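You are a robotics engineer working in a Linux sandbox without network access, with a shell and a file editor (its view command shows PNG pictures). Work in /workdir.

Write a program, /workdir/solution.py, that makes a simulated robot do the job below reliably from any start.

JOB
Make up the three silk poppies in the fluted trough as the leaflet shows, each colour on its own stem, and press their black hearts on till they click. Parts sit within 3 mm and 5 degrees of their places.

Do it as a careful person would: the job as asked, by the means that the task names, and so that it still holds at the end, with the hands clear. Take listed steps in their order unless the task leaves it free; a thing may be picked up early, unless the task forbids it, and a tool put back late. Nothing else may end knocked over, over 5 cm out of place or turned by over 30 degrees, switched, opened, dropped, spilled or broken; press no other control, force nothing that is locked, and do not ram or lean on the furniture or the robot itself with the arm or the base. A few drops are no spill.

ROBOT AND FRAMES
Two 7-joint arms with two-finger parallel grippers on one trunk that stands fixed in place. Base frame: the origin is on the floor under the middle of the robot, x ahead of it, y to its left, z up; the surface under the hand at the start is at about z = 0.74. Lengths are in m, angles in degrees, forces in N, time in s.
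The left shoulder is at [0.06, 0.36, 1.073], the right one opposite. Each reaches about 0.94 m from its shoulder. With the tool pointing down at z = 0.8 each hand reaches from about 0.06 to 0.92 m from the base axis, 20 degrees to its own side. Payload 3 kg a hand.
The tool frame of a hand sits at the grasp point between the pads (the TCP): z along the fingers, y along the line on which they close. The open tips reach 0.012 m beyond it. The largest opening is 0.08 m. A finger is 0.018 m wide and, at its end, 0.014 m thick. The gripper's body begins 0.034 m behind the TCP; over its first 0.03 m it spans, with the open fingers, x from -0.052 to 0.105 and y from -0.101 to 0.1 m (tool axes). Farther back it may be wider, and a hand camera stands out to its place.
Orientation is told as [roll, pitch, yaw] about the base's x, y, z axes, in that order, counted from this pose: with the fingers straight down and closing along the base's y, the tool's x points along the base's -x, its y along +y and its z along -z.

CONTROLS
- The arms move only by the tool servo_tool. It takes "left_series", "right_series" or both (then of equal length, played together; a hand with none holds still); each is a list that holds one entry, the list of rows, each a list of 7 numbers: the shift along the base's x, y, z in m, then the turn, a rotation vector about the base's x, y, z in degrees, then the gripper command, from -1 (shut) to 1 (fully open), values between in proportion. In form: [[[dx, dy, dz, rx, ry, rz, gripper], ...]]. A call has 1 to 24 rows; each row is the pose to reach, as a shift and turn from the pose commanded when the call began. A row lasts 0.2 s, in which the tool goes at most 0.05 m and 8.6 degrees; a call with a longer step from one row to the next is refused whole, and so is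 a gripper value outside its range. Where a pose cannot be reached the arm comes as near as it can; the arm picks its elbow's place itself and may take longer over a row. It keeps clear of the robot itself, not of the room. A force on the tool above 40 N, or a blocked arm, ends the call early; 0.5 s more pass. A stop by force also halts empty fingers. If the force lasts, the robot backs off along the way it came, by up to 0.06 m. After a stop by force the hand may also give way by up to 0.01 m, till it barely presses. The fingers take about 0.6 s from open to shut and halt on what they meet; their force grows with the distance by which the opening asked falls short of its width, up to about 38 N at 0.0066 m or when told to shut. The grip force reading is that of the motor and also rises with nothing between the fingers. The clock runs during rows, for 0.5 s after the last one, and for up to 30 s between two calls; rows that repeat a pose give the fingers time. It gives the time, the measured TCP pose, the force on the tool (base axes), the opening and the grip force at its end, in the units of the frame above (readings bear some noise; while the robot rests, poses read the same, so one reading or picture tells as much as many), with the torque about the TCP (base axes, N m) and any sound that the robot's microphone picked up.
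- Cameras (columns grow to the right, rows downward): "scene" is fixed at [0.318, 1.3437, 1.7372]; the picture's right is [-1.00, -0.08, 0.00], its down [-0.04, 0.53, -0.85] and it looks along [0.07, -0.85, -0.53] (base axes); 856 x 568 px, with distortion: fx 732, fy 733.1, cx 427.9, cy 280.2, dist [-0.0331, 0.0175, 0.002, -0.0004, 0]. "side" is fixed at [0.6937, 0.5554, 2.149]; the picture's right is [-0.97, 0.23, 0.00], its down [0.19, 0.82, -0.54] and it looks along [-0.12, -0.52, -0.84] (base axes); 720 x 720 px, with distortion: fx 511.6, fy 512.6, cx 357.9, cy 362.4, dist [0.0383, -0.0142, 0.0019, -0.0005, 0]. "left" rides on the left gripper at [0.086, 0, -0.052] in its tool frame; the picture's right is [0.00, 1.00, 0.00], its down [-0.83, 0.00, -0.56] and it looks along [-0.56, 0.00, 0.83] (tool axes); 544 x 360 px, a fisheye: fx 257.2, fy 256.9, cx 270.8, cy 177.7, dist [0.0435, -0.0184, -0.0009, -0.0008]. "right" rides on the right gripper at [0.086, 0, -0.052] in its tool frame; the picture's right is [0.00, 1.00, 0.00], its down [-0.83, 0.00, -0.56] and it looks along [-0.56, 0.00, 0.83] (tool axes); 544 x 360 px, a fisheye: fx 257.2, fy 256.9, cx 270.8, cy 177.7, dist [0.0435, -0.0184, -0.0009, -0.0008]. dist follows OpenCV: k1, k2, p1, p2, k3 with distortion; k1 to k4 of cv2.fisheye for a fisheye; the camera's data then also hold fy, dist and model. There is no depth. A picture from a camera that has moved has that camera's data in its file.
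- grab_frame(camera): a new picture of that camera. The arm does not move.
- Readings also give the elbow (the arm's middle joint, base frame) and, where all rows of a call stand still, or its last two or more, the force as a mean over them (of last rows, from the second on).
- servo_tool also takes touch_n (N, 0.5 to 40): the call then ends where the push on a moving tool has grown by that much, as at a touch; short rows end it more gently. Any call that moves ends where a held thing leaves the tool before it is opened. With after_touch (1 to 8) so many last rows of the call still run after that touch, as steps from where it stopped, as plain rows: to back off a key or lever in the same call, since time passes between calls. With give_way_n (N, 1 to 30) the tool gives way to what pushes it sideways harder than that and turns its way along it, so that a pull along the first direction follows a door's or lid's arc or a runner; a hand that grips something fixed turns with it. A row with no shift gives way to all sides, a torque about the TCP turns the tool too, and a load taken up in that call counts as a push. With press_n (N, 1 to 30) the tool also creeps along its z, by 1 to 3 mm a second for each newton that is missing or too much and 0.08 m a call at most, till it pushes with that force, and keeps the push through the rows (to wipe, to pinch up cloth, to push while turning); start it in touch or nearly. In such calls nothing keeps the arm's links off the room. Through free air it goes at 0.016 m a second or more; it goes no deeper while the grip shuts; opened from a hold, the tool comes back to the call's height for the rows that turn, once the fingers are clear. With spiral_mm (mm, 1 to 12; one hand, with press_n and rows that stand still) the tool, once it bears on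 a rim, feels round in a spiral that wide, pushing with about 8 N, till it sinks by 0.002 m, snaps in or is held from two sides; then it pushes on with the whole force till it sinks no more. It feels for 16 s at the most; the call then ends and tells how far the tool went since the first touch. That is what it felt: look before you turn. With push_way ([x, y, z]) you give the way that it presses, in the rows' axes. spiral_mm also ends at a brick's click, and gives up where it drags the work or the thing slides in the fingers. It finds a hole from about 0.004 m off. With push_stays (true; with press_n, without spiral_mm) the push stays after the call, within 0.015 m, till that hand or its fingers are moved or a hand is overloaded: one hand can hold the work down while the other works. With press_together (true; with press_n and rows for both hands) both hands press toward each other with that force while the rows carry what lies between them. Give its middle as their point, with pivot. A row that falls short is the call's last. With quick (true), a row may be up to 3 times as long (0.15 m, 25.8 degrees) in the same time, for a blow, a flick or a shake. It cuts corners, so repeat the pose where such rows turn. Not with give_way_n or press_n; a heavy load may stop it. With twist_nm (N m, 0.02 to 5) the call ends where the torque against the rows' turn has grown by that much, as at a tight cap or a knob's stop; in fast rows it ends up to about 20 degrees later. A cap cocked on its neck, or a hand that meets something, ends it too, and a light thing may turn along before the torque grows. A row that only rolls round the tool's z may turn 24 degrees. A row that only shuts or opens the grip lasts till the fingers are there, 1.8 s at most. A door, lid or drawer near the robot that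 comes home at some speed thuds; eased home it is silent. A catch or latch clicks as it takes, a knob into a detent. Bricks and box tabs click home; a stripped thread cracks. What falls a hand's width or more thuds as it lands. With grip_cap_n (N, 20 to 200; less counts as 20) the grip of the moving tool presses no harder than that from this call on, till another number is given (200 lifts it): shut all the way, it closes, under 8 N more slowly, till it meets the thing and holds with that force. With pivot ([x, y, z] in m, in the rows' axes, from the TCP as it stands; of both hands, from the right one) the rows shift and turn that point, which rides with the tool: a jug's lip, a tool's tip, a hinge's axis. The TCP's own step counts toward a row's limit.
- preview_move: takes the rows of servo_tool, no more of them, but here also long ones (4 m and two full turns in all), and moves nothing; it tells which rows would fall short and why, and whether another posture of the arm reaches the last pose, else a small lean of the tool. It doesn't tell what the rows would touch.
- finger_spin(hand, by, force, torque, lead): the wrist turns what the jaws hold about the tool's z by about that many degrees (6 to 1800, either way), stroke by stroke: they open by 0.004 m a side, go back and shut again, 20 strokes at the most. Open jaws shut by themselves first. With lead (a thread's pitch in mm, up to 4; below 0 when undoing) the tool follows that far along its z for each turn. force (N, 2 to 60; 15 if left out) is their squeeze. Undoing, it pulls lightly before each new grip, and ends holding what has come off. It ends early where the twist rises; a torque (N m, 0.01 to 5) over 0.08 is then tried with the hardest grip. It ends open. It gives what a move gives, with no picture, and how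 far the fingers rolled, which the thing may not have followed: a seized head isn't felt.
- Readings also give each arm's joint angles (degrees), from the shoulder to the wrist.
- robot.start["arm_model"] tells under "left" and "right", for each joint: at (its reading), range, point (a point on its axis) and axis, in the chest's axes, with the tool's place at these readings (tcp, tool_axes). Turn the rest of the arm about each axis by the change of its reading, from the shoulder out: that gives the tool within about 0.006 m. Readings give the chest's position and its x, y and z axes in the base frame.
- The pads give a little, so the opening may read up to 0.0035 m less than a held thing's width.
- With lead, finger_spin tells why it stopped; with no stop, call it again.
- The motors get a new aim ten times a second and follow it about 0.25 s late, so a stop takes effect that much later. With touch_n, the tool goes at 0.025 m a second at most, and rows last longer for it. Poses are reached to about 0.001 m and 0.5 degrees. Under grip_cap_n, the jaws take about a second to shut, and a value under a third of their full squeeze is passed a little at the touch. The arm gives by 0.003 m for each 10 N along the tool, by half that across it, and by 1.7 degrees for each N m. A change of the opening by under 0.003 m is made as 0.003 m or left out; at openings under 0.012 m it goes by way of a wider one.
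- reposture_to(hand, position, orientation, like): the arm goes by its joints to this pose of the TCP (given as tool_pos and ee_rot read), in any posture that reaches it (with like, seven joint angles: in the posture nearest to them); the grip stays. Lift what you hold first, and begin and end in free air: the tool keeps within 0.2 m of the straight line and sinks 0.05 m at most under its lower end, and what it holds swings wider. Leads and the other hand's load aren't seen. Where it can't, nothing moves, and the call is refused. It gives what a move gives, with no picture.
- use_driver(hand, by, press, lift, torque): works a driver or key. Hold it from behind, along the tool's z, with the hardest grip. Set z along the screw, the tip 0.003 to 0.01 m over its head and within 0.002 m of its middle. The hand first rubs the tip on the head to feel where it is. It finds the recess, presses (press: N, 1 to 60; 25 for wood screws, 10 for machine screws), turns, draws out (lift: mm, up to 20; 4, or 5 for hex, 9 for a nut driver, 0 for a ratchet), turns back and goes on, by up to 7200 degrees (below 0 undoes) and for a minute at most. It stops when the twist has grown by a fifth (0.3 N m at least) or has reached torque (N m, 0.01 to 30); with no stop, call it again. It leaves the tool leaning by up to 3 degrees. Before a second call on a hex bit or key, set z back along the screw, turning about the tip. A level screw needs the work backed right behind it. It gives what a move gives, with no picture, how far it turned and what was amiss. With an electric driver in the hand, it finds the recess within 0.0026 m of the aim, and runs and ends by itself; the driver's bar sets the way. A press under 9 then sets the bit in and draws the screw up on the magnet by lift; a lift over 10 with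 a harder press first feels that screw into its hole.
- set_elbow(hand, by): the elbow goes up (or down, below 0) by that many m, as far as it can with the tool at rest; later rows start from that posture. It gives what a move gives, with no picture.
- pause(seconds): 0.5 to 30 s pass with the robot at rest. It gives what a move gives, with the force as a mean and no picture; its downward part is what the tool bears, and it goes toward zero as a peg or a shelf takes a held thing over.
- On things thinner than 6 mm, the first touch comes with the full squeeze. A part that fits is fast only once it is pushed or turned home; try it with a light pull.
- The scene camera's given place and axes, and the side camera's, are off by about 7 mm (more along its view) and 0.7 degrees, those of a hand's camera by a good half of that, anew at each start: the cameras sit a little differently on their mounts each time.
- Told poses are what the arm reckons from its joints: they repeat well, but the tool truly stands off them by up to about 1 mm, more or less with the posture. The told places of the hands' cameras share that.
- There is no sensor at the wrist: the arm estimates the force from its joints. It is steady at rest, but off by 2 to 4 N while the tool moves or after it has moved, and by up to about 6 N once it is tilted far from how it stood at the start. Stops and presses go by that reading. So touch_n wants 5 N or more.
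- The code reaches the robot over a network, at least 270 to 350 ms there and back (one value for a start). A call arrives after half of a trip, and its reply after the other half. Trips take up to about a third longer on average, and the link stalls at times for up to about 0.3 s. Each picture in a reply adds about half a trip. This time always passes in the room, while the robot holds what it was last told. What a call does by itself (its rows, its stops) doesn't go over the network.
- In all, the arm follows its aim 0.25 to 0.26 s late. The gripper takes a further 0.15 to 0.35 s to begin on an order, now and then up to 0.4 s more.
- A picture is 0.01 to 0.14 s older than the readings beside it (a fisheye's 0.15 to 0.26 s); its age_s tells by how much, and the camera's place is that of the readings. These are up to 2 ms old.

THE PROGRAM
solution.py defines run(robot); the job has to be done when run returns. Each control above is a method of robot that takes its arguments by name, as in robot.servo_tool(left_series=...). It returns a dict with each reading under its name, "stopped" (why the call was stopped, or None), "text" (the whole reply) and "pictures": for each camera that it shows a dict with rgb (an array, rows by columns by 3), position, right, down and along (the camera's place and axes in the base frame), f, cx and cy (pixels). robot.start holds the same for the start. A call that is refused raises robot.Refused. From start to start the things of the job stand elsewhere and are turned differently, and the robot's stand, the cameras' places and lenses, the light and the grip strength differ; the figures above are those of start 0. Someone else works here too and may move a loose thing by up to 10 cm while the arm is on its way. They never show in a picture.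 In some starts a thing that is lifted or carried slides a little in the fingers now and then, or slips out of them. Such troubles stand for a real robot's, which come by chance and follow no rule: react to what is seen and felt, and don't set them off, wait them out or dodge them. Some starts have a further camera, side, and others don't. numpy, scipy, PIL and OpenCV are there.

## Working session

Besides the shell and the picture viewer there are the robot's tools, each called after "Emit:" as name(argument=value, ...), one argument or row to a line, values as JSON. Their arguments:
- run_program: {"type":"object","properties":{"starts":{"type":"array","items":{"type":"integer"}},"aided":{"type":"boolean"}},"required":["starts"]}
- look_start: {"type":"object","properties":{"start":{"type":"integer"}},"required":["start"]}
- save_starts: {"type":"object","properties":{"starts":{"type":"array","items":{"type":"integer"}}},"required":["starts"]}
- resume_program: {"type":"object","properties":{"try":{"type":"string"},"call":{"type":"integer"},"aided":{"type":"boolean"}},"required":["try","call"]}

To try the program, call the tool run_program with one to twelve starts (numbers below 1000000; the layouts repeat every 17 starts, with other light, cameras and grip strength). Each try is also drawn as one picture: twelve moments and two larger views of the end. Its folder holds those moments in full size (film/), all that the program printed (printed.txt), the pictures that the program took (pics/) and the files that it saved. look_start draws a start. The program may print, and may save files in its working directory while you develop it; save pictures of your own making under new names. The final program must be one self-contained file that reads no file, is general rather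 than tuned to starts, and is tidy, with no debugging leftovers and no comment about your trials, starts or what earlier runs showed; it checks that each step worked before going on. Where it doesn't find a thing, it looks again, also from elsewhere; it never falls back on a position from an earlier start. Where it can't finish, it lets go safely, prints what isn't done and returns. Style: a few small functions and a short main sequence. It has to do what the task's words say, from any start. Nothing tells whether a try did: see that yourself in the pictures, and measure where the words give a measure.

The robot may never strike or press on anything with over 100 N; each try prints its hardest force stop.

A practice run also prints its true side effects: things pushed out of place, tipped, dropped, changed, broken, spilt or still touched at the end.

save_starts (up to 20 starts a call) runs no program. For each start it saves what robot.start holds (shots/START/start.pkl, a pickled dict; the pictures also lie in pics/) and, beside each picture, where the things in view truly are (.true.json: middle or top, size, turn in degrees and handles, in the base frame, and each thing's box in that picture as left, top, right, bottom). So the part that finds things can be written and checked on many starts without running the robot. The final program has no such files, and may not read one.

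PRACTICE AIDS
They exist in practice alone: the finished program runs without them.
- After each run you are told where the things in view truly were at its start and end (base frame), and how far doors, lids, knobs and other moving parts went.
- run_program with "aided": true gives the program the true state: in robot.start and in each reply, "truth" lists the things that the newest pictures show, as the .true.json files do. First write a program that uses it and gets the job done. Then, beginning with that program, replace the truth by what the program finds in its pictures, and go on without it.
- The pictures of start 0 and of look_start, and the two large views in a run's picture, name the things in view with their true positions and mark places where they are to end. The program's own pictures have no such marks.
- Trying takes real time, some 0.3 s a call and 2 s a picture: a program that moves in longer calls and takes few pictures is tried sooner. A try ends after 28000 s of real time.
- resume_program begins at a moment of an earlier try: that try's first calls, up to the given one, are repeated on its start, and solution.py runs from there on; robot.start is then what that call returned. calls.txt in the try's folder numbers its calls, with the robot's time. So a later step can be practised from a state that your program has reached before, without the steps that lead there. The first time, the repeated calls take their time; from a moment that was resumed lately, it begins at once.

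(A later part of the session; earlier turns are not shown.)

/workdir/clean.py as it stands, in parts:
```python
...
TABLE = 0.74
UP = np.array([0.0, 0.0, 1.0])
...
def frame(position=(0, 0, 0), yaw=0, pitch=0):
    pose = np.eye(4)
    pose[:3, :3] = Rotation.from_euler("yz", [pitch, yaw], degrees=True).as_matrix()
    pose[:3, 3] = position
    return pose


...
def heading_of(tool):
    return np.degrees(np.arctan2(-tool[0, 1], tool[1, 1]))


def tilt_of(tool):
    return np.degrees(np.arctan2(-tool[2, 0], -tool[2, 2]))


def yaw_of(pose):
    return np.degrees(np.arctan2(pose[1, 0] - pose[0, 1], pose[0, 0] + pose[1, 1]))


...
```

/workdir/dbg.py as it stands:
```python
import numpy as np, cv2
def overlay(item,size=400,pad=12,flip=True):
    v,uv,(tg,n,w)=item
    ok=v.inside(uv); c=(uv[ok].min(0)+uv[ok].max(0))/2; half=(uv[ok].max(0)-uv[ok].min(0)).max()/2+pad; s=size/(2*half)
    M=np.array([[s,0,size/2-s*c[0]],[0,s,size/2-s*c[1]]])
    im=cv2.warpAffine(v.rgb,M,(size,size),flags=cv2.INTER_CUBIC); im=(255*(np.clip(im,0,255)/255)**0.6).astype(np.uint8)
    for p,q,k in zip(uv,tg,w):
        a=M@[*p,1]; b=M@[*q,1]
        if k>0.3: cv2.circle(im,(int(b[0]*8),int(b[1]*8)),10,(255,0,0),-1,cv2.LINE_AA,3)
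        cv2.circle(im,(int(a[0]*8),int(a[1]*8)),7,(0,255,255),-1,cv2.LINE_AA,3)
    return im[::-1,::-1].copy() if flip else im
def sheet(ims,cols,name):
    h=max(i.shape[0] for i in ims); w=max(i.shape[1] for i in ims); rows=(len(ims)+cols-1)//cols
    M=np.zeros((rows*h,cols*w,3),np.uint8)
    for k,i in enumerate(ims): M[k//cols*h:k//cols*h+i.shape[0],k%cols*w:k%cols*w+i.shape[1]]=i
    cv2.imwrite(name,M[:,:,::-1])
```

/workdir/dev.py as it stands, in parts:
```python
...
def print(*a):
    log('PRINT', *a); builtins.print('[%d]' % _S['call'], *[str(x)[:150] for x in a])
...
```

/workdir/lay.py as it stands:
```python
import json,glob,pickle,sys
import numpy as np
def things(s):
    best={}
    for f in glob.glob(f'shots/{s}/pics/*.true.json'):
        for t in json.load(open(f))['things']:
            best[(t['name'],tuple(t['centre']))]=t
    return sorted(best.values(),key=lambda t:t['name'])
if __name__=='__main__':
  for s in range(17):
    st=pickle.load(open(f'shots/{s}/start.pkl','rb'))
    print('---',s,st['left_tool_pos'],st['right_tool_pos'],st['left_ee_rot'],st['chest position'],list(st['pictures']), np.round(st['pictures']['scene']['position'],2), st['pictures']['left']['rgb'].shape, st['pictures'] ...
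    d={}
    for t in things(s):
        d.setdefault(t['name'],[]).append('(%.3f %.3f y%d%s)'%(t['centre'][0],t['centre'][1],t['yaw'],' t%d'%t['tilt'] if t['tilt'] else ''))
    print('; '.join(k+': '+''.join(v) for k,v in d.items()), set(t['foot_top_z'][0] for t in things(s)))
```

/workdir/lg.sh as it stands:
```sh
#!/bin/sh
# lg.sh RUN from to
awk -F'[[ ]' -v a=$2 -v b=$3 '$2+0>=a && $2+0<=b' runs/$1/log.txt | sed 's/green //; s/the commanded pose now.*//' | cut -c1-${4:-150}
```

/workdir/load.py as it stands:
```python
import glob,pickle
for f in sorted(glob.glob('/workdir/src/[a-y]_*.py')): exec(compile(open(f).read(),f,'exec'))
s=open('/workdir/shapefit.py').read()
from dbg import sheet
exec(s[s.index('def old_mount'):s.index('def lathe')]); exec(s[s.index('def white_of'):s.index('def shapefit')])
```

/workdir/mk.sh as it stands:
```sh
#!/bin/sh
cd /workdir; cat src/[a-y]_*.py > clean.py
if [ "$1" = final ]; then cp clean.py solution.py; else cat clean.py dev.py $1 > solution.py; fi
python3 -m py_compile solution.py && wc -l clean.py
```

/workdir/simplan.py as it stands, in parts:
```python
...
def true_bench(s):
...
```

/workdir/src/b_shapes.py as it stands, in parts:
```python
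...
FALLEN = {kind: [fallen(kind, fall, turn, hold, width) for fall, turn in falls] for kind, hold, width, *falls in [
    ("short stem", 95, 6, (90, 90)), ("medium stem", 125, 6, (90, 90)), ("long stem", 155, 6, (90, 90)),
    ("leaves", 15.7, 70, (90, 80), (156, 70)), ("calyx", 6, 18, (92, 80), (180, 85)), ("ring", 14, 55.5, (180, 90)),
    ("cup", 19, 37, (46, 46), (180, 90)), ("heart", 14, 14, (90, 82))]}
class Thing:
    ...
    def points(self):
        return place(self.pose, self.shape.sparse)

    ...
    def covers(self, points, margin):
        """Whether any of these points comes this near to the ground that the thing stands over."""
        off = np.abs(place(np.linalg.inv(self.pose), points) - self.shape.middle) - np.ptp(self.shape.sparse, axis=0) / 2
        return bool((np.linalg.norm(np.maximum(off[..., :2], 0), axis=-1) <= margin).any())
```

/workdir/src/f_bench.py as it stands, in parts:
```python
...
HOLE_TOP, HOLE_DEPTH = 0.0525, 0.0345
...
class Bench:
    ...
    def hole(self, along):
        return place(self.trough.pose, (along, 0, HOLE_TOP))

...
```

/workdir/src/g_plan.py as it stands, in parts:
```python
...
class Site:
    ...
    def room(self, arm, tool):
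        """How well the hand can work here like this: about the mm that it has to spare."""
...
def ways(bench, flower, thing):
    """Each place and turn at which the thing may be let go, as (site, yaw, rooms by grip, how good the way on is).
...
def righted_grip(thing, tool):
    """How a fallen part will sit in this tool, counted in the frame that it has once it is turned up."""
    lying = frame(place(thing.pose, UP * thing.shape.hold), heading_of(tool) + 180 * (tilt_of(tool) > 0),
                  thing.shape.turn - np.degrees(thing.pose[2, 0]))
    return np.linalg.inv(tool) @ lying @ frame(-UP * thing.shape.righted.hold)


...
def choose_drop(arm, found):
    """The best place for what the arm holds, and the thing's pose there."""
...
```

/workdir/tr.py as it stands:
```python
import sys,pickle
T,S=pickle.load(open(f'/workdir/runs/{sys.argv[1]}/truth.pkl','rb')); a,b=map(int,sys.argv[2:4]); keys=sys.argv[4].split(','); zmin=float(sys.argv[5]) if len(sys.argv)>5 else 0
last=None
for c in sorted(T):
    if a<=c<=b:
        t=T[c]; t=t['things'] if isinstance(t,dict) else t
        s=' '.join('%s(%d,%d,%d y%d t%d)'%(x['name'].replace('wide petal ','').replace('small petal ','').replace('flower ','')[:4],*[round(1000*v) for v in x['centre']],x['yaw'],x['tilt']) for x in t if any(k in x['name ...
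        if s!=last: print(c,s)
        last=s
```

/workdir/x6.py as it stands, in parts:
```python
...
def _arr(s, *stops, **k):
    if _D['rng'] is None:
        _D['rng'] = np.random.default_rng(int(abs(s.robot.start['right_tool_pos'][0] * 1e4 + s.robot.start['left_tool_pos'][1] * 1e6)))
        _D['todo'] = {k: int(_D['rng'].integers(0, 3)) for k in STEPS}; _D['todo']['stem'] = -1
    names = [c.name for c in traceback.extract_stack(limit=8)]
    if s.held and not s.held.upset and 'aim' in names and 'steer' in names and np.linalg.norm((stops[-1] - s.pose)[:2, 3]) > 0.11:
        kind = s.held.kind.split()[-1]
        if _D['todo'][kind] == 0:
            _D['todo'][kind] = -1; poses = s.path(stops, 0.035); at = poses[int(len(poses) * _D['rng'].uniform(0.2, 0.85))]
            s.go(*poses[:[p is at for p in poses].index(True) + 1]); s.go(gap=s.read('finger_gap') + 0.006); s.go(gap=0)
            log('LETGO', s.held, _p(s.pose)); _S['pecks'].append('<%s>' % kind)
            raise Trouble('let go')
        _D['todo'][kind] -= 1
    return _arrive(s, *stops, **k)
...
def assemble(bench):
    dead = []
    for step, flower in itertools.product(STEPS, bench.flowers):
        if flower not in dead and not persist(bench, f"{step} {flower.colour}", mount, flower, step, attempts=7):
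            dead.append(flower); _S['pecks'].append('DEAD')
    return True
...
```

```bash
cd /workdir && cat > t34.py <<'E'
from simplan import *
from load import *
def T(f,*a):
    t=time.process_time(); r=f(*a); return r,time.process_time()-t
for s in map(int,sys.argv[1:]):
    b=true_bench(s); rng=np.random.default_rng(s)
    k=rng.integers(0,3)
    for f in b.flowers[:k]:
        st=[t for t in b.loose if t.kind==f.stem][0]; st.pose=frame(b.hole(f.along)-UP*HOLE_DEPTH); f.parts.append(st)
    f=b.flowers[k]; st=[t for t in b.loose if t.kind==f.stem][0]; st.shape=FALLEN[f.stem][0]; st.upset=True
    for _ in range(500):
        st.pose=frame((rng.uniform(.62,.9),rng.uniform(-.1,.3),TABLE),rng.uniform(0,360))
        if cdist(st.points(),b.points(st)).min()>0.004 and not b.trough.covers(st.points(),0) and st.points()[:,0].min()>.55: break
    (sc,site,arm,tool),t1=T(choose_view,b,st); out=f'{s} {f.stem} {np.round(st.pose[:2,3],2)} y{yaw_of(st.pose):.0f} view {sc:.2f} {t1:.0f}s'
    (sc,_,_,_),t1=T(choose_righting,b,st); out+=f' | right {sc:.0f} {t1:.0f}s'
    (goal,found),t1=T(ways,b,f,st); out+=f' | across {max(w[3] for w in found):.0f} n{sum(w[3]>2 for w in found)} {t1:.0f}s'
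    (sc,site,arm,tool),t1=T(choose_fetch,b,st); out+=f' | fetch {sc:.0f} {arm.side} al{site.along:.3f} h{heading_of(tool):.0f} t{tilt_of(tool):.0f} {t1:.0f}s'
    if sc>2:
        arm.held=st; arm.grip=np.linalg.inv(tool)@st.pose
        to,pose=choose_drop(arm,found); arm.held=None; st.pose=pose; out+=f' | drop {np.round(pose[:3,3],3)} y{yaw_of(pose):.0f}'
        (sc,site,arm,tool),t1=T(choose_righting,b,st); out+=f' | right {sc:.0f} {arm.side} h{heading_of(tool):.0f} t{tilt_of(tool):.0f} {t1:.0f}s'
        arm.held=st; arm.grip=righted_grip(st,tool); st.shape=st.shape.righted
        goal,found=ways(b,f,st)
        try: to,pose=choose_drop(arm,found); t2=pose@np.linalg.inv(arm.grip); out+=f' | goal {to is goal} h{heading_of(t2):.0f} t{tilt_of(t2):.0f} room {to.room(arm,t2):.0f}'
        except Trouble as e: out+=str(e)
    print(out,flush=True)
E
export OMP_NUM_THREADS=1; (timeout 400 python3 t34.py 0 1 2 3 4 5 6 7 8 > o1.txt 2>&1 &) ; timeout 400 python3 t34.py 9 10 11 12 13 14 15 16 > o2.txt 2>&1; sleep 10; cat o1.txt o2.txt
```

```text
0 short stem [0.82 0.12] y-23 view 0.66 0s | right -110 0s | across 8 n17 0s | fetch 3 left al0.011 h-23 t10 0s | drop [0.674 0.024 0.794] y-161 | right 10 right h-161 t-80 0s | goal True h-16 t10 room 22
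1 long stem [0.71 0.07] y-62 view 0.66 0s | right -110 0s | across 9 n20 0s | fetch 9 left al-0.121 h-62 t-30 0s | drop [0.732 0.018 0.794] y-166 | right 10 right h-166 t-80 0s | goal True h24 t10 room 23
2 short stem [0.7  0.23] y33 view 0.66 0s | right -103 0s | across 8 n18 0s | fetch 4 left al0.003 h33 t10 1s | drop [0.728 0.042 0.794] y179 | right 10 left h179 t-80 0s | goal True h-36 t10 room 23
3 short stem [0.73 0.11] y155 view 0.66 0s | right -22 0s | across 8 n16 0s | fetch 0 left al0.011 h-25 t30 0s
4 short stem [0.76 0.29] y29 view 0.66 0s | right -110 0s | across 8 n16 0s | fetch 3 left al-0.061 h29 t-30 1s | drop [0.68  0.033 0.794] y-173 | right 7 left h-173 t-80 0s | goal True h-28 t10 room 23
5 short stem [0.85 0.11] y103 view 0.66 0s | right -109 0s | across 8 n18 0s | fetch 0 left al-0.013 h103 t-30 0s
6 long stem [0.71 0.17] y44 view 0.66 0s | right -110 0s | across 9 n21 0s | fetch 0 right al-0.113 h44 t-10 0s
7 short stem [0.7  0.25] y2 view 0.66 0s | right -103 0s | across 8 n18 0s | fetch 2 left al-0.005 h-178 t10 1s | drop [0.731 0.073 0.794] y159 | right 10 right h159 t-70 0s | goal True h-40 t20 room 13
8 short stem [0.9  0.03] y-76 view 0.55 0s | right -103 0s | across 8 n18 0s | fetch -76 left al-0.085 h-76 t-30 0s
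9 long stem [0.7  0.14] y-80 view 0.66 0s | right -110 0s | across 9 n21 0s | fetch 10 left al-0.113 h-80 t-10 1s | drop [ 0.664 -0.024  0.794] y168 | right 10 left h168 t-80 0s | goal True h-32 t10 room 23
10 short stem [0.68 0.23] y54 view 0.66 0s | right -103 0s | across 8 n18 0s | fetch 10 left al0.003 h-126 t30 1s | drop [0.707 0.    0.794] y169 | right 10 left h169 t-80 0s | goal True h-48 t10 room 23
11 medium stem [0.66 0.28] y-136 view 0.66 0s | right -22 1s | across 9 n23 0s | fetch 11 left al-0.099 h44 t10 1s | drop [ 0.676 -0.059  0.794] y-169 | right 10 right h-169 t-80 1s | goal True h20 t10 room 23
12 long stem [ 0.89 -0.02] y65 view 0.56 0s | right -110 0s | across 9 n20 0s | fetch 0 right al-0.145 h65 t30 0s
13 short stem [0.64 0.28] y-139 view 0.66 0s | right -22 0s | across 8 n18 0s | fetch 8 left al0.011 h-139 t10 1s | drop [0.714 0.063 0.794] y176 | right 10 left h176 t-80 0s | goal True h-40 t10 room 23
14 medium stem [0.72 0.18] y-50 view 0.66 0s | right -110 1s | across 9 n26 0s | fetch 10 left al-0.099 h-50 t-30 1s | drop [ 0.678 -0.041  0.794] y168 | right 10 left h168 t-80 1s | goal True h-36 t10 room 23
15 short stem [ 0.88 -0.09] y-40 view 0.39 0s | right -110 0s | across 8 n18 0s | fetch 0 left al-0.085 h-40 t30 0s
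16 long stem [ 0.86 -0.08] y-71 view 0.54 0s | right -110 0s | across 9 n21 0s | fetch 0 left al-0.145 h-71 t30 0s
```

```bash
cd /workdir && sed -e "s/_D\['todo'\]\['stem'\] = -1/_D['todo'] = {k: v if k == 'stem' else -1 for k, v in _D['todo'].items()}/" -e "s/itertools.product(STEPS, bench.flowers)/itertools.product(STEPS[:1], bench.flowers)/" x6.py > x8.py && ./mk.sh x8.py && cp -r src bak/src_ctx12a
```

```text
1624 clean.py
```

Emit:
run_program(
  starts=[382,383,384,385,386,387,388,389],
  aided=true,
)

```text
start 382: the program ran to its end; ended at 371 s after 194 calls; force stops 0; side effects: none; picture: runs/050_start382/film.png
truly, at the start (base frame, m): fluted trough middle [0.75, -0.033, 0.767], turned -103.0 degrees; short stem middle [0.86, 0.198, 0.812], turned -90.0 degrees; leaf pair middle [0.765, 0.154, 0.748], turned -70.0 degrees; flower calyx middle [0.582, 0.125, 0.744], turned -60.0 degrees; wide petal ring middle [0.887, -0.284, 0.748], turned -107.0 degrees; small petal cup middle [0.584, -0.434, 0.751], turned -87.0 degrees; long stem middle [0.86, 0.299, 0.842], turned -90.0 degrees; leaf pair middle [0.786, 0.241, 0.748], turned -33.0 degrees; flower calyx middle [0.682, 0.129, 0.744], turned -10.0 degrees; wide petal ring middle [0.867, -0.455, 0.748], turned -25.0 degrees; small petal cup middle [0.596, -0.165, 0.751], turned -7.0 degrees; medium stem middle [0.86, 0.247, 0.827], turned -90.0 degrees; leaf pair middle [0.744, 0.382, 0.748], turned 7.0 degrees; flower calyx middle [0.721, 0.298, 0.744], turned 8.0 degrees; wide petal ring middle [0.778, -0.217, 0.748], turned 11.0 degrees; small petal cup middle [0.8, -0.375, 0.751], turned 37.0 degrees
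truly, at the end (base frame, m): fluted trough middle [0.75, -0.033, 0.767], turned -103.0 degrees; short stem middle [0.77, 0.049, 0.826], turned -126.0 degrees; leaf pair middle [0.765, 0.154, 0.748], turned -70.0 degrees; flower calyx middle [0.582, 0.125, 0.744], turned -60.0 degrees; wide petal ring middle [0.887, -0.284, 0.748], turned -107.0 degrees; small petal cup middle [0.584, -0.434, 0.751], turned -87.0 degrees; long stem middle [0.753, -0.032, 0.856], turned 21.0 degrees; leaf pair middle [0.786, 0.241, 0.748], turned -33.0 degrees; flower calyx middle [0.738, 0.204, 0.744], turned -13.0 degrees; wide petal ring middle [0.867, -0.455, 0.748], turned -25.0 degrees; small petal cup middle [0.596, -0.165, 0.751], turned -7.0 degrees; medium stem middle [0.731, -0.116, 0.841], turned -164.0 degrees; leaf pair middle [0.744, 0.382, 0.748], turned 7.0 degrees; flower calyx middle [0.721, 0.298, 0.744], turned 8.0 degrees; wide petal ring middle [0.778, -0.217, 0.748], turned 11.0 degrees; small petal cup middle [0.8, -0.375, 0.751], turned 37.0 degrees
[77] stem cream: it has not stayed in its place
JUDGE b:??? c:??? r:???
calls 194 sim 370.4 real 478 me <stem> E1 _ E1 lo sh

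start 383: the program ran to its end; ended at 412 s after 219 calls; force stops 0; side effects: none; picture: runs/050_start383/film.png
truly, at the start (base frame, m): fluted trough middle [0.713, -0.034, 0.767], turned -102.0 degrees; short stem middle [0.86, 0.198, 0.812], turned -90.0 degrees; leaf pair middle [0.791, 0.153, 0.748], turned -77.0 degrees; flower calyx middle [0.603, 0.04, 0.744], turned -98.0 degrees; wide petal ring middle [0.785, -0.326, 0.748], turned -73.0 degrees; small petal cup middle [0.595, -0.417, 0.751], turned -95.0 degrees; long stem middle [0.86, 0.299, 0.842], turned -90.0 degrees; leaf pair middle [0.748, 0.253, 0.748], turned -49.0 degrees; flower calyx middle [0.744, 0.139, 0.744], turned -63.0 degrees; wide petal ring middle [0.855, -0.457, 0.748], turned -43.0 degrees; small petal cup middle [0.599, -0.208, 0.751], turned -39.0 degrees; medium stem middle [0.86, 0.247, 0.827], turned -90.0 degrees; leaf pair middle [0.671, 0.389, 0.748], turned 2.0 degrees; flower calyx middle [0.671, 0.213, 0.744], turned -27.0 degrees; wide petal ring middle [0.773, -0.217, 0.748], turned -15.0 degrees; small petal cup middle [0.589, -0.337, 0.751], turned -32.0 degrees
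truly, at the end (base frame, m): fluted trough middle [0.713, -0.034, 0.767], turned -102.0 degrees; short stem middle [0.731, 0.05, 0.826], turned -127.0 degrees; leaf pair middle [0.791, 0.154, 0.748], turned -91.0 degrees; flower calyx middle [0.603, 0.04, 0.744], turned -98.0 degrees; wide petal ring middle [0.785, -0.326, 0.748], turned -73.0 degrees; small petal cup middle [0.595, -0.417, 0.751], turned -95.0 degrees; long stem middle [0.713, -0.033, 0.856], turned 42.0 degrees; leaf pair middle [0.738, 0.264, 0.748], turned -52.0 degrees; flower calyx middle [0.744, 0.139, 0.744], turned -63.0 degrees; wide petal ring middle [0.855, -0.457, 0.748], turned -43.0 degrees; small petal cup middle [0.599, -0.208, 0.751], turned -39.0 degrees; medium stem middle [0.695, -0.117, 0.841], turned 179.0 degrees; leaf pair middle [0.671, 0.389, 0.748], turned 2.0 degrees; flower calyx middle [0.671, 0.213, 0.744], turned -27.0 degrees; wide petal ring middle [0.773, -0.217, 0.748], turned -15.0 degrees; small petal cup middle [0.589, -0.337, 0.751], turned -32.0 degrees
JUDGE b:??? c:??? r:???
calls 219 sim 411.3 real 531 me <stem> E1 _ E1 loX loX loX lo(-0.6,-1) sh

start 384: the program ran to its end; ended at 360 s after 179 calls; force stops 0; side effects: none; picture: runs/050_start384/film.png
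truly, at the start (base frame, m): fluted trough middle [0.751, -0.034, 0.767], turned -101.0 degrees; short stem middle [0.86, 0.198, 0.812], turned -90.0 degrees; leaf pair middle [0.877, 0.026, 0.748], turned -68.0 degrees; flower calyx middle [0.692, 0.12, 0.744], turned -93.0 degrees; wide petal ring middle [0.797, -0.326, 0.748], turned -92.0 degrees; small petal cup middle [0.72, -0.436, 0.751], turned -38.0 degrees; long stem middle [0.86, 0.299, 0.842], turned -90.0 degrees; leaf pair middle [0.768, 0.218, 0.748], turned -19.0 degrees; flower calyx middle [0.607, 0.203, 0.744], turned -22.0 degrees; wide petal ring middle [0.823, -0.43, 0.748], turned -7.0 degrees; small petal cup middle [0.713, -0.262, 0.751], turned -54.0 degrees; medium stem middle [0.86, 0.247, 0.827], turned -90.0 degrees; leaf pair middle [0.829, 0.378, 0.748], turned -2.0 degrees; flower calyx middle [0.747, 0.264, 0.744], turned 14.0 degrees; wide petal ring middle [0.855, -0.224, 0.748], turned 7.0 degrees; small petal cup middle [0.594, -0.286, 0.751], turned 15.0 degrees
truly, at the end (base frame, m): fluted trough middle [0.751, -0.034, 0.767], turned -101.0 degrees; short stem middle [0.767, 0.05, 0.826], turned -126.0 degrees; leaf pair middle [0.877, 0.026, 0.748], turned -68.0 degrees; flower calyx middle [0.692, 0.12, 0.744], turned -93.0 degrees; wide petal ring middle [0.797, -0.326, 0.748], turned -92.0 degrees; small petal cup middle [0.72, -0.436, 0.751], turned -38.0 degrees; long stem middle [0.751, -0.034, 0.856], turned -113.0 degrees; leaf pair middle [0.768, 0.218, 0.748], turned -19.0 degrees; flower calyx middle [0.607, 0.203, 0.744], turned -22.0 degrees; wide petal ring middle [0.823, -0.43, 0.748], turned -7.0 degrees; small petal cup middle [0.713, -0.262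, 0.751], turned -54.0 degrees; medium stem middle [0.734, -0.118, 0.841], turned -137.0 degrees; leaf pair middle [0.829, 0.378, 0.748], turned -2.0 degrees; flower calyx middle [0.747, 0.264, 0.744], turned 14.0 degrees; wide petal ring middle [0.855, -0.224, 0.748], turned 7.0 degrees; small petal cup middle [0.594, -0.286, 0.751], turned 15.0 degrees
JUDGE b:??? c:??? r:???
calls 179 sim 359.4 real 487 <stem> E1 _ E1 me lo sh

start 385: the program ran to its end; ended at 345 s after 177 calls; force stops 0; side effects: none; picture: runs/050_start385/film.png
truly, at the start (base frame, m): fluted trough middle [0.725, -0.049, 0.767], turned -79.0 degrees; short stem middle [0.86, 0.198, 0.812], turned -90.0 degrees; leaf pair middle [0.757, 0.166, 0.748], turned -80.0 degrees; flower calyx middle [0.611, 0.113, 0.744], turned -100.0 degrees; wide petal ring middle [0.754, -0.317, 0.748], turned -89.0 degrees; small petal cup middle [0.584, -0.414, 0.751], turned -53.0 degrees; long stem middle [0.86, 0.299, 0.842], turned -90.0 degrees; leaf pair middle [0.772, 0.251, 0.748], turned -27.0 degrees; flower calyx middle [0.658, 0.138, 0.744], turned -55.0 degrees; wide petal ring middle [0.812, -0.432, 0.748], turned -48.0 degrees; small petal cup middle [0.596, -0.16, 0.751], turned -67.0 degrees; medium stem middle [0.86, 0.247, 0.827], turned -90.0 degrees; leaf pair middle [0.682, 0.392, 0.748], turned 34.0 degrees; flower calyx middle [0.639, 0.316, 0.744], turned 3.0 degrees; wide petal ring middle [0.801, -0.235, 0.748], turned -21.0 degrees; small petal cup middle [0.712, -0.245, 0.751], turned 15.0 degrees
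truly, at the end (base frame, m): fluted trough middle [0.725, -0.049, 0.767], turned -79.0 degrees; short stem middle [0.709, 0.035, 0.826], turned -106.0 degrees; leaf pair middle [0.757, 0.166, 0.748], turned -80.0 degrees; flower calyx middle [0.611, 0.113, 0.744], turned -100.0 degrees; wide petal ring middle [0.754, -0.317, 0.748], turned -89.0 degrees; small petal cup middle [0.584, -0.414, 0.751], turned -53.0 degrees; long stem middle [0.728, -0.05, 0.856], turned -115.0 degrees; leaf pair middle [0.772, 0.251, 0.748], turned -27.0 degrees; flower calyx middle [0.658, 0.138, 0.744], turned -55.0 degrees; wide petal ring middle [0.812, -0.432, 0.748], turned -48.0 degrees; small petal cup middle [0.596, -0.16, 0.751], turned -67.0 degrees; medium stem middle [0.741, -0.132, 0.841], turned 178.0 degrees; leaf pair middle [0.682, 0.392, 0.748], turned 34.0 degrees; flower calyx middle [0.639, 0.316, 0.744], turned 3.0 degrees; wide petal ring middle [0.801, -0.235, 0.748], turned -21.0 degrees; small petal cup middle [0.712, -0.245, 0.751], turned 15.0 degrees
JUDGE b:??? c:??? r:???
calls 177 sim 344.5 real 470 <stem> E1 _ E1 me lo sh

start 386: the program ran to its end; ended at 675 s after 309 calls; force stops 1, the hardest at 56 N; side effects: none; picture: runs/050_start386/film.png
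truly, at the start (base frame, m): fluted trough middle [0.759, -0.05, 0.767], turned -114.0 degrees; short stem middle [0.86, 0.198, 0.812], turned -90.0 degrees; leaf pair middle [0.815, 0.145, 0.748], turned -63.0 degrees; flower calyx middle [0.626, 0.092, 0.744], turned -37.0 degrees; wide petal ring middle [0.785, -0.328, 0.748], turned -75.0 degrees; small petal cup middle [0.606, -0.428, 0.751], turned -41.0 degrees; long stem middle [0.86, 0.299, 0.842], turned -90.0 degrees; leaf pair middle [0.747, 0.178, 0.748], turned -54.0 degrees; flower calyx middle [0.676, 0.233, 0.744], turned -50.0 degrees; wide petal ring middle [0.78, -0.43, 0.748], turned -12.0 degrees; small petal cup middle [0.61, -0.242, 0.751], turned -12.0 degrees; medium stem middle [0.86, 0.247, 0.827], turned -90.0 degrees; leaf pair middle [0.662, 0.385, 0.748], turned 33.0 degrees; flower calyx middle [0.619, 0.32, 0.744], turned 7.0 degrees; wide petal ring middle [0.76, -0.232, 0.748], turned -6.0 degrees; small petal cup middle [0.696, -0.317, 0.751], turned -22.0 degrees
truly, at the end (base frame, m): fluted trough middle [0.717, -0.101, 0.767], turned -116.0 degrees; short stem middle [0.754, -0.025, 0.826], turned -142.0 degrees; leaf pair middle [0.815, 0.145, 0.748], turned -63.0 degrees; flower calyx middle [0.626, 0.092, 0.744], turned -37.0 degrees; wide petal ring middle [0.785, -0.328, 0.748], turned -75.0 degrees; small petal cup middle [0.606, -0.428, 0.751], turned -41.0 degrees; long stem middle [0.717, -0.101, 0.856], turned -123.0 degrees; leaf pair middle [0.747, 0.178, 0.748], turned -54.0 degrees; flower calyx middle [0.676, 0.233, 0.744], turned -50.0 degrees; wide petal ring middle [0.78, -0.43, 0.748], turned -12.0 degrees; small petal cup middle [0.61, -0.242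, 0.751], turned -12.0 degrees; medium stem middle [0.68, -0.178, 0.841], turned 53.0 degrees; leaf pair middle [0.662, 0.385, 0.748], turned 33.0 degrees; flower calyx middle [0.619, 0.32, 0.744], turned 7.0 degrees; wide petal ring middle [0.76, -0.232, 0.748], turned -6.0 degrees; small petal cup middle [0.696, -0.317, 0.751], turned -22.0 degrees
[90] stem blue: right arm stopped: stopped in row 4 (right hand): force on th
[131] stem blue: trough was in way and has been slid aside
[281] sliding trough back: there is no room to slide trough
JUDGE b:??? c:??? r:???
calls 309 sim 674.7 real 750 <stem> E1 _ E1 E1 SLIDE E1 _ E1 me lo sh SLIDE SLIDE

start 387: the program ran to its end; ended at 631 s after 248 calls; force stops 0; side effects: poppy stem2 on the floor; picture: runs/050_start387/film.png
truly, at the start (base frame, m): fluted trough middle [0.757, -0.04, 0.767], turned -94.0 degrees; short stem middle [0.86, 0.198, 0.812], turned -90.0 degrees; leaf pair middle [0.843, 0.087, 0.748], turned -93.0 degrees; flower calyx middle [0.648, 0.153, 0.744], turned -62.0 degrees; wide petal ring middle [0.798, -0.306, 0.748], turned -85.0 degrees; small petal cup middle [0.714, -0.462, 0.751], turned -108.0 degrees; long stem middle [0.86, 0.299, 0.842], turned -90.0 degrees; leaf pair middle [0.796, 0.186, 0.748], turned -34.0 degrees; flower calyx middle [0.614, 0.223, 0.744], turned -43.0 degrees; wide petal ring middle [0.897, -0.447, 0.748], turned -58.0 degrees; small petal cup middle [0.652, -0.214, 0.751], turned -21.0 degrees; medium stem middle [0.86, 0.247, 0.827], turned -90.0 degrees; leaf pair middle [0.838, 0.369, 0.748], turned 4.0 degrees; flower calyx middle [0.678, 0.258, 0.744], turned -31.0 degrees; wide petal ring middle [0.802, -0.227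, 0.748], turned -7.0 degrees; small petal cup middle [0.761, -0.377, 0.751], turned 18.0 degrees
truly, at the end (base frame, m): fluted trough middle [0.757, -0.04, 0.767], turned -94.0 degrees; short stem middle [0.762, 0.045, 0.826], turned -114.0 degrees; leaf pair middle [0.843, 0.087, 0.748], turned -93.0 degrees; flower calyx middle [0.648, 0.153, 0.744], turned -62.0 degrees; wide petal ring middle [0.798, -0.306, 0.748], turned -85.0 degrees; small petal cup middle [0.714, -0.462, 0.751], turned -108.0 degrees; long stem middle [0.758, -0.041, 0.856], turned -112.0 degrees; leaf pair middle [0.796, 0.186, 0.748], turned -34.0 degrees; flower calyx middle [0.614, 0.223, 0.744], turned -43.0 degrees; wide petal ring middle [0.897, -0.447, 0.748], turned -58.0 degrees; small petal cup middle [0.652, -0.214, 0.751], turned -21.0 degrees; medium stem middle [0.495, 0.145, 0.006], turned 121.0 degrees; leaf pair middle [0.838, 0.369, 0.748], turned 4.0 degrees; flower calyx middle [0.678, 0.258, 0.744], turned -31.0 degrees; wide petal ring middle [0.802, -0.227, 0.748], turned -7.0 degrees; small petal cup middle [0.761, -0.377, 0.751], turned 18.0 degrees
[51] stem blue: green medium stem is not to be seen
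[73] stem blue: green medium stem is not to be seen
[95] stem blue: green medium stem is not to be seen
[117] stem blue: green medium stem is not to be seen
[139] stem blue: green medium stem is not to be seen
[161] stem blue: green medium stem is not to be seen
[161] Not done: stem blue.
JUDGE b:??? c:??? r:???
calls 248 sim 630.2 real 810 <stem> DEAD lo sh

start 388: the program ran to its end; ended at 349 s after 179 calls; force stops 0; side effects: none; picture: runs/050_start388/film.png
truly, at the start (base frame, m): fluted trough middle [0.727, -0.051, 0.767], turned -102.0 degrees; short stem middle [0.86, 0.198, 0.812], turned -90.0 degrees; leaf pair middle [0.862, 0.083, 0.748], turned -40.0 degrees; flower calyx middle [0.604, 0.075, 0.744], turned -36.0 degrees; wide petal ring middle [0.767, -0.321, 0.748], turned -65.0 degrees; small petal cup middle [0.572, -0.418, 0.751], turned -70.0 degrees; long stem middle [0.86, 0.299, 0.842], turned -90.0 degrees; leaf pair middle [0.744, 0.205, 0.748], turned -48.0 degrees; flower calyx middle [0.787, 0.108, 0.744], turned -30.0 degrees; wide petal ring middle [0.749, -0.447, 0.748], turned 0.0 degrees; small petal cup middle [0.604, -0.194, 0.751], turned -16.0 degrees; medium stem middle [0.86, 0.247, 0.827], turned -90.0 degrees; leaf pair middle [0.779, 0.283, 0.748], turned 3.0 degrees; flower calyx middle [0.682, 0.304, 0.744], turned -5.0 degrees; wide petal ring middle [0.856, -0.151, 0.748], turned -7.0 degrees; small petal cup middle [0.78, -0.218, 0.751], turned -2.0 degrees
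truly, at the end (base frame, m): fluted trough middle [0.727, -0.051, 0.767], turned -102.0 degrees; short stem middle [0.744, 0.032, 0.826], turned -126.0 degrees; leaf pair middle [0.862, 0.083, 0.748], turned -40.0 degrees; flower calyx middle [0.604, 0.075, 0.744], turned -36.0 degrees; wide petal ring middle [0.767, -0.321, 0.748], turned -65.0 degrees; small petal cup middle [0.572, -0.418, 0.751], turned -70.0 degrees; long stem middle [0.727, -0.051, 0.856], turned -112.0 degrees; leaf pair middle [0.744, 0.205, 0.748], turned -48.0 degrees; flower calyx middle [0.787, 0.108, 0.744], turned -30.0 degrees; wide petal ring middle [0.749, -0.447, 0.748], turned 0.0 degrees; small petal cup middle [0.604, -0.194, 0.751], turned -16.0 degrees; medium stem middle [0.71, -0.134, 0.841], turned -4.0 degrees; leaf pair middle [0.779, 0.283, 0.748], turned 3.0 degrees; flower calyx middle [0.682, 0.304, 0.744], turned -5.0 degrees; wide petal ring middle [0.856, -0.151, 0.748], turned -7.0 degrees; small petal cup middle [0.78, -0.218, 0.751], turned -2.0 degrees
JUDGE b:??? c:??? r:???
calls 179 sim 348.5 real 486 <stem> E1 _ E1 me lo sh

start 389: the program ran to its end; ended at 398 s after 196 calls; force stops 0; side effects: none; picture: runs/050_start389/film.png
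truly, at the start (base frame, m): fluted trough middle [0.736, -0.034, 0.767], turned -77.0 degrees; short stem middle [0.86, 0.198, 0.812], turned -90.0 degrees; leaf pair middle [0.755, 0.148, 0.748], turned -63.0 degrees; flower calyx middle [0.592, 0.079, 0.744], turned -50.0 degrees; wide petal ring middle [0.81, -0.314, 0.748], turned -86.0 degrees; small petal cup middle [0.782, -0.45, 0.751], turned -76.0 degrees; long stem middle [0.86, 0.299, 0.842], turned -90.0 degrees; leaf pair middle [0.771, 0.249, 0.748], turned -24.0 degrees; flower calyx middle [0.668, 0.141, 0.744], turned -8.0 degrees; wide petal ring middle [0.875, -0.449, 0.748], turned -51.0 degrees; small petal cup middle [0.601, -0.228, 0.751], turned -35.0 degrees; medium stem middle [0.86, 0.247, 0.827], turned -90.0 degrees; leaf pair middle [0.76, 0.315, 0.748], turned -26.0 degrees; flower calyx middle [0.635, 0.3, 0.744], turned 4.0 degrees; wide petal ring middle [0.791, -0.234, 0.748], turned 14.0 degrees; small petal cup middle [0.682, -0.326, 0.751], turned 1.0 degrees
truly, at the end (base frame, m): fluted trough middle [0.736, -0.034, 0.767], turned -77.0 degrees; short stem middle [0.716, 0.049, 0.826], turned 65.0 degrees; leaf pair middle [0.747, 0.142, 0.747], turned -60.0 degrees; flower calyx middle [0.592, 0.079, 0.744], turned -50.0 degrees; wide petal ring middle [0.81, -0.314, 0.748], turned -86.0 degrees; small petal cup middle [0.782, -0.45, 0.751], turned -76.0 degrees; long stem middle [0.738, -0.036, 0.856], turned -116.0 degrees; leaf pair middle [0.771, 0.249, 0.748], turned -24.0 degrees; flower calyx middle [0.668, 0.141, 0.744], turned -8.0 degrees; wide petal ring middle [0.875, -0.449, 0.748], turned -51.0 degrees; small petal cup middle [0.601, -0.228, 0.751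], turned -35.0 degrees; medium stem middle [0.755, -0.118, 0.841], turned 170.0 degrees; leaf pair middle [0.76, 0.315, 0.748], turned -26.0 degrees; flower calyx middle [0.635, 0.3, 0.744], turned 4.0 degrees; wide petal ring middle [0.791, -0.234, 0.748], turned 14.0 degrees; small petal cup middle [0.682, -0.326, 0.751], turned 1.0 degrees
JUDGE b:??? c:??? r:???
calls 196 sim 396.9 real 483 me loX lo(-1.2,0) <stem> E1 _ E1 sh
```

```bash
cd /workdir && ./lg.sh 050_start386 30 175 210; echo ....; ./lg.sh 050_start386 262 310 200
```

```text
[51 100s] SURVEY trough [757.6, -49.0, 740.0] y-114.4 l0.0 | medium stem [616.0, 76.7, 738.9] y-179.6 l0.5 A1; green long stem [859.4, 303.1, 744.3] y0.0 l2.2; green short stem [860.2, 198.8, 743.3] y0.0 l0.1; 
[51 100s] VIEW red ring left [658.1, 76.9, 744.8] y0.0 l0.0 h-0 t-15 room 19 score 0.7
[58 142s]  EXAMINE medium stem [614.0, 76.8, 740.6] y-179.7 l1.8 1
[58 142s] RIGHT medium stem right [614.0, 76.8, 740.6] y-179.7 l1.8 h-180 t-65 room -20 score -22.1
[58 142s] FETCH medium stem left [614.0, 76.8, 740.6] y-179.7 l1.8 h0 t30 room 7 score 6.2
[64 152s]   locate medium stem 3 [614.0, 77.0, 741.3] y-179.9 l1.8 d [0.1, 0.2, 0.7] share 0.83
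[69 160s]  DROP [742.9, 40.0, 794.0] y155.6 l0.0 h-24 t31 room 6
[70 162s]    elbow left
[74 171s] VIEW red ring left [781.2, 22.6, 800.6] y0.0 l0.0 h-0 t10 room 23 score 0.7
[80 178s]  EXAMINE medium stem [741.2, 40.1, 746.0] y155.6 l3.3 1
[80 178s] RIGHT medium stem right [741.2, 40.1, 746.0] y155.6 l3.3 h156 t-65 room -15 score -16.9
[80 178s] FETCH medium stem right [741.2, 40.1, 746.0] y155.6 l3.3 h156 t-30 room 5 score 4.3
[88 200s]   locate medium stem 3 [741.9, 41.1, 742.4] y155.4 l1.2 d [0.7, 0.9, -3.6] share 0.66
[90 203s]    ! stopped in row 4 (right hand): the force on the tool passed its limit at 56 N (the readings are from after the stop); the commanded pose is now the measured one [] [1.2, -2.0, -1.6] [-2.0, 1.7, 2
[90 203s] PRINT stem blue: the right arm stopped: stopped in row 4 (right hand): the force on the tool passed its limit at 56 N (the readings are from after the stop); the commanded pose is now the measured one
[114 247s] SURVEY trough [716.7, -93.7, 740.0] y-113.5 l0.0 | medium stem [742.4, 40.4, 737.0] y155.2 l1.0 A1; green long stem [858.8, 303.2, 744.1] y0.0 l2.2; green short stem [860.2, 198.9, 743.2] y0.0 l0.3; 
[114 247s] VIEW red ring left [780.6, 22.7, 742.5] y0.0 l0.0 h-100 t30 room 14 score 0.6
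[121 289s]  EXAMINE medium stem [741.6, 38.3, 737.9] y155.7 l1.4 1
[121 289s] RIGHT medium stem right [741.6, 38.3, 737.9] y155.7 l1.4 h156 t-65 room -20 score -22.1
[121 289s] FETCH medium stem left [741.6, 38.3, 737.9] y155.7 l1.4 h156 t-30 room 0 score 0.0
[121 289s] SLIDE [0.0, -60.0, 0.0] (np.float64(4.867350725971448), 'right', (np.float64(66.47665525170459), np.float64(9.999999999999993)))
[124 305s]   locate foam 1 [717.3, -95.1, 740.0] y-113.8 l0.0 d [0.6, -1.4, 0.0] share 0.99
[131 321s]   locate foam 1 [716.0, -152.0, 740.0] y-114.3 l0.0 d [-0.7, 1.7, 0.0] share 0.98
[131 321s] PRINT stem blue: the trough was in the way and has been slid aside
[154 360s] SURVEY trough [715.4, -150.6, 740.0] y-114.0 l0.0 | medium stem [742.2, 40.4, 737.9] y155.3 l0.6 A1; green long stem [860.2, 302.3, 743.8] y0.0 l2.0; green short stem [860.6, 198.0, 743.0] y0.0 l0.4;
[154 360s] VIEW red ring left [780.4, 22.8, 743.6] y0.0 l0.0 h-0 t10 room 14 score 0.7
[161 401s]  EXAMINE medium stem [742.9, 40.1, 740.1] y155.6 l1.6 1
[161 401s] RIGHT medium stem right [742.9, 40.1, 740.1] y155.6 l1.6 h156 t-65 room -20 score -22.1
[161 401s] FETCH medium stem right [742.9, 40.1, 740.1] y155.6 l1.6 h156 t-30 room 9 score 8.2
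[169 422s]   locate medium stem 3 [742.8, 40.4, 739.6] y155.5 l2.1 d [-0.1, 0.3, -0.5] share 0.83
[174 429s]  DROP [690.0, -84.6, 794.0] y156.0 l0.0 h156 t-30 room 7
....
[262 594s]  DROP [749.9, -72.9, 758.0] y-48.0 l0.0 h-60 t15 room 23
[264 597s]   grip short stem 1 [-0.1, 0.2, -104.7] rot[0.1, -0.4, 12.0] d [-0.3, -0.2, -0.0] share 0.74 gap 6.2 sag -0.3
[270 604s]   grip short stem 4 [-1.6, 0.2, -104.6] rot[0.1, -0.1, 12.0] d [-0.0, -0.0, 0.1] share 0.82 gap 6.2 sag -0.3
[270 604s]   locate white eyelet 3 [750.1, -74.1, 792.4] y0.0 l0.0 d [0.2, -1.2, -0.1] share 1.00
[272 607s]   grip short stem 5 [-2.1, 0.2, -104.2] rot[0.1, -0.4, 12.0] d [-0.3, -0.0, 0.4] share 0.81 gap 6.2 sag -0.3
[272 607s]   locate white eyelet 4 [750.2, -74.1, 792.4] y0.0 l0.0 d [0.2, -1.1, -0.1] share 0.99
[274 611s]    lag -0.2 F [0.3, -3.3, -1.0]
[275 613s]   PECK short stem (0.0, 0.0)
[277 616s]   SEAT? short stem
[281 621s]   SEAT short stem dz -0.6 share 0.65 yaw err -0.0
[281 621s] SLIDE [1.3, 56.9, -0.0] (-99, None, None)
[281 621s] PRINT sliding the trough back: there is no room to slide the trough
[295 640s] SURVEY trough [715.4, -150.6, 740.0] y-114.0 l0.0 | leaves [653.9, 379.3, 740.1] y36.2 l0.0; green leaves [814.3, 145.3, 739.4] y116.5 l0.0; green leaves [746.0, 178.5, 739.4] y125.4 l0.0; 
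[295 640s] SLIDE [1.3, 56.9, -0.0] (np.float64(4.611099451212788), 'right', (np.float64(66.01552426714925), np.float64(43.99999999999999)))
[297 652s]   locate foam 1 [716.0, -152.2, 739.8] y-114.3 l0.0 d [0.6, -1.6, -0.2] share 0.90
[304 667s]   locate foam 1 [718.4, -101.1, 739.8] y-115.7 l0.0 d [1.8, -7.4, -0.2] share 0.91
```

```bash
cd /workdir && ./lg.sh 050_start386 0 50 330 | grep -v -E "^\S+ \S+ +(grip|lag)"; python3 tr.py 050_start386 0 120 trough,medium | head -30
```

```text
[14 22s] SURVEY trough [757.6, -49.0, 740.0] y-114.4 l0.0 | medium stem [860.6, 250.2, 743.7] y0.0 l1.8; green long stem [860.1, 302.4, 743.7] y0.0 l2.0; green short stem [858.4, 198.2, 743.5] y0.0 l0.2; green leaves [662.0, 385.3, 740.0] y32.7 l0.0; green leaves [814.2, 145.2, 739.8] y116.9 l0.0; green leaves [745.9, 178.4, 739
[14 22s] PICK medium stem left [860.6, 250.2, 743.7] y0.0 l1.8 h40 t20 room 17 score 21.0
[21 52s]   locate medium stem 3 [860.5, 251.1, 743.6] y-0.0 l1.8 d [-0.1, 0.9, -0.1] share 0.86
[26 59s]  DROP [722.5, -126.4, 758.0] y-76.0 l0.0 h-36 t18 room 24
[28 64s]    ! None ['heard: thud'] [0.9, -2.1, -1.5] [1.7, 1.0, 1.7]
[29 65s]    ! None ['heard: thud'] [0.9, -2.0, -1.7] [1.6, 0.9, 1.7]
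[29 65s] LETGO medium stem [753.0, 77.9, 1040.0] y-0.2 l161.1
[29 65s] PRINT stem blue: let go
3 flut(759,-50,767 y-114 t0) medi(860,247,827 y-90 t2)
32 flut(759,-50,767 y-114 t0) medi(657,77,746 y-90 t90)
56 flut(717,-95,767 y-114 t0) medi(657,77,746 y-90 t90)
76 flut(717,-95,767 y-114 t0) medi(781,22,746 y-115 t90)
```

```bash
cd /workdir && ./mk.sh x6.py
```

```text
1624 clean.py
```

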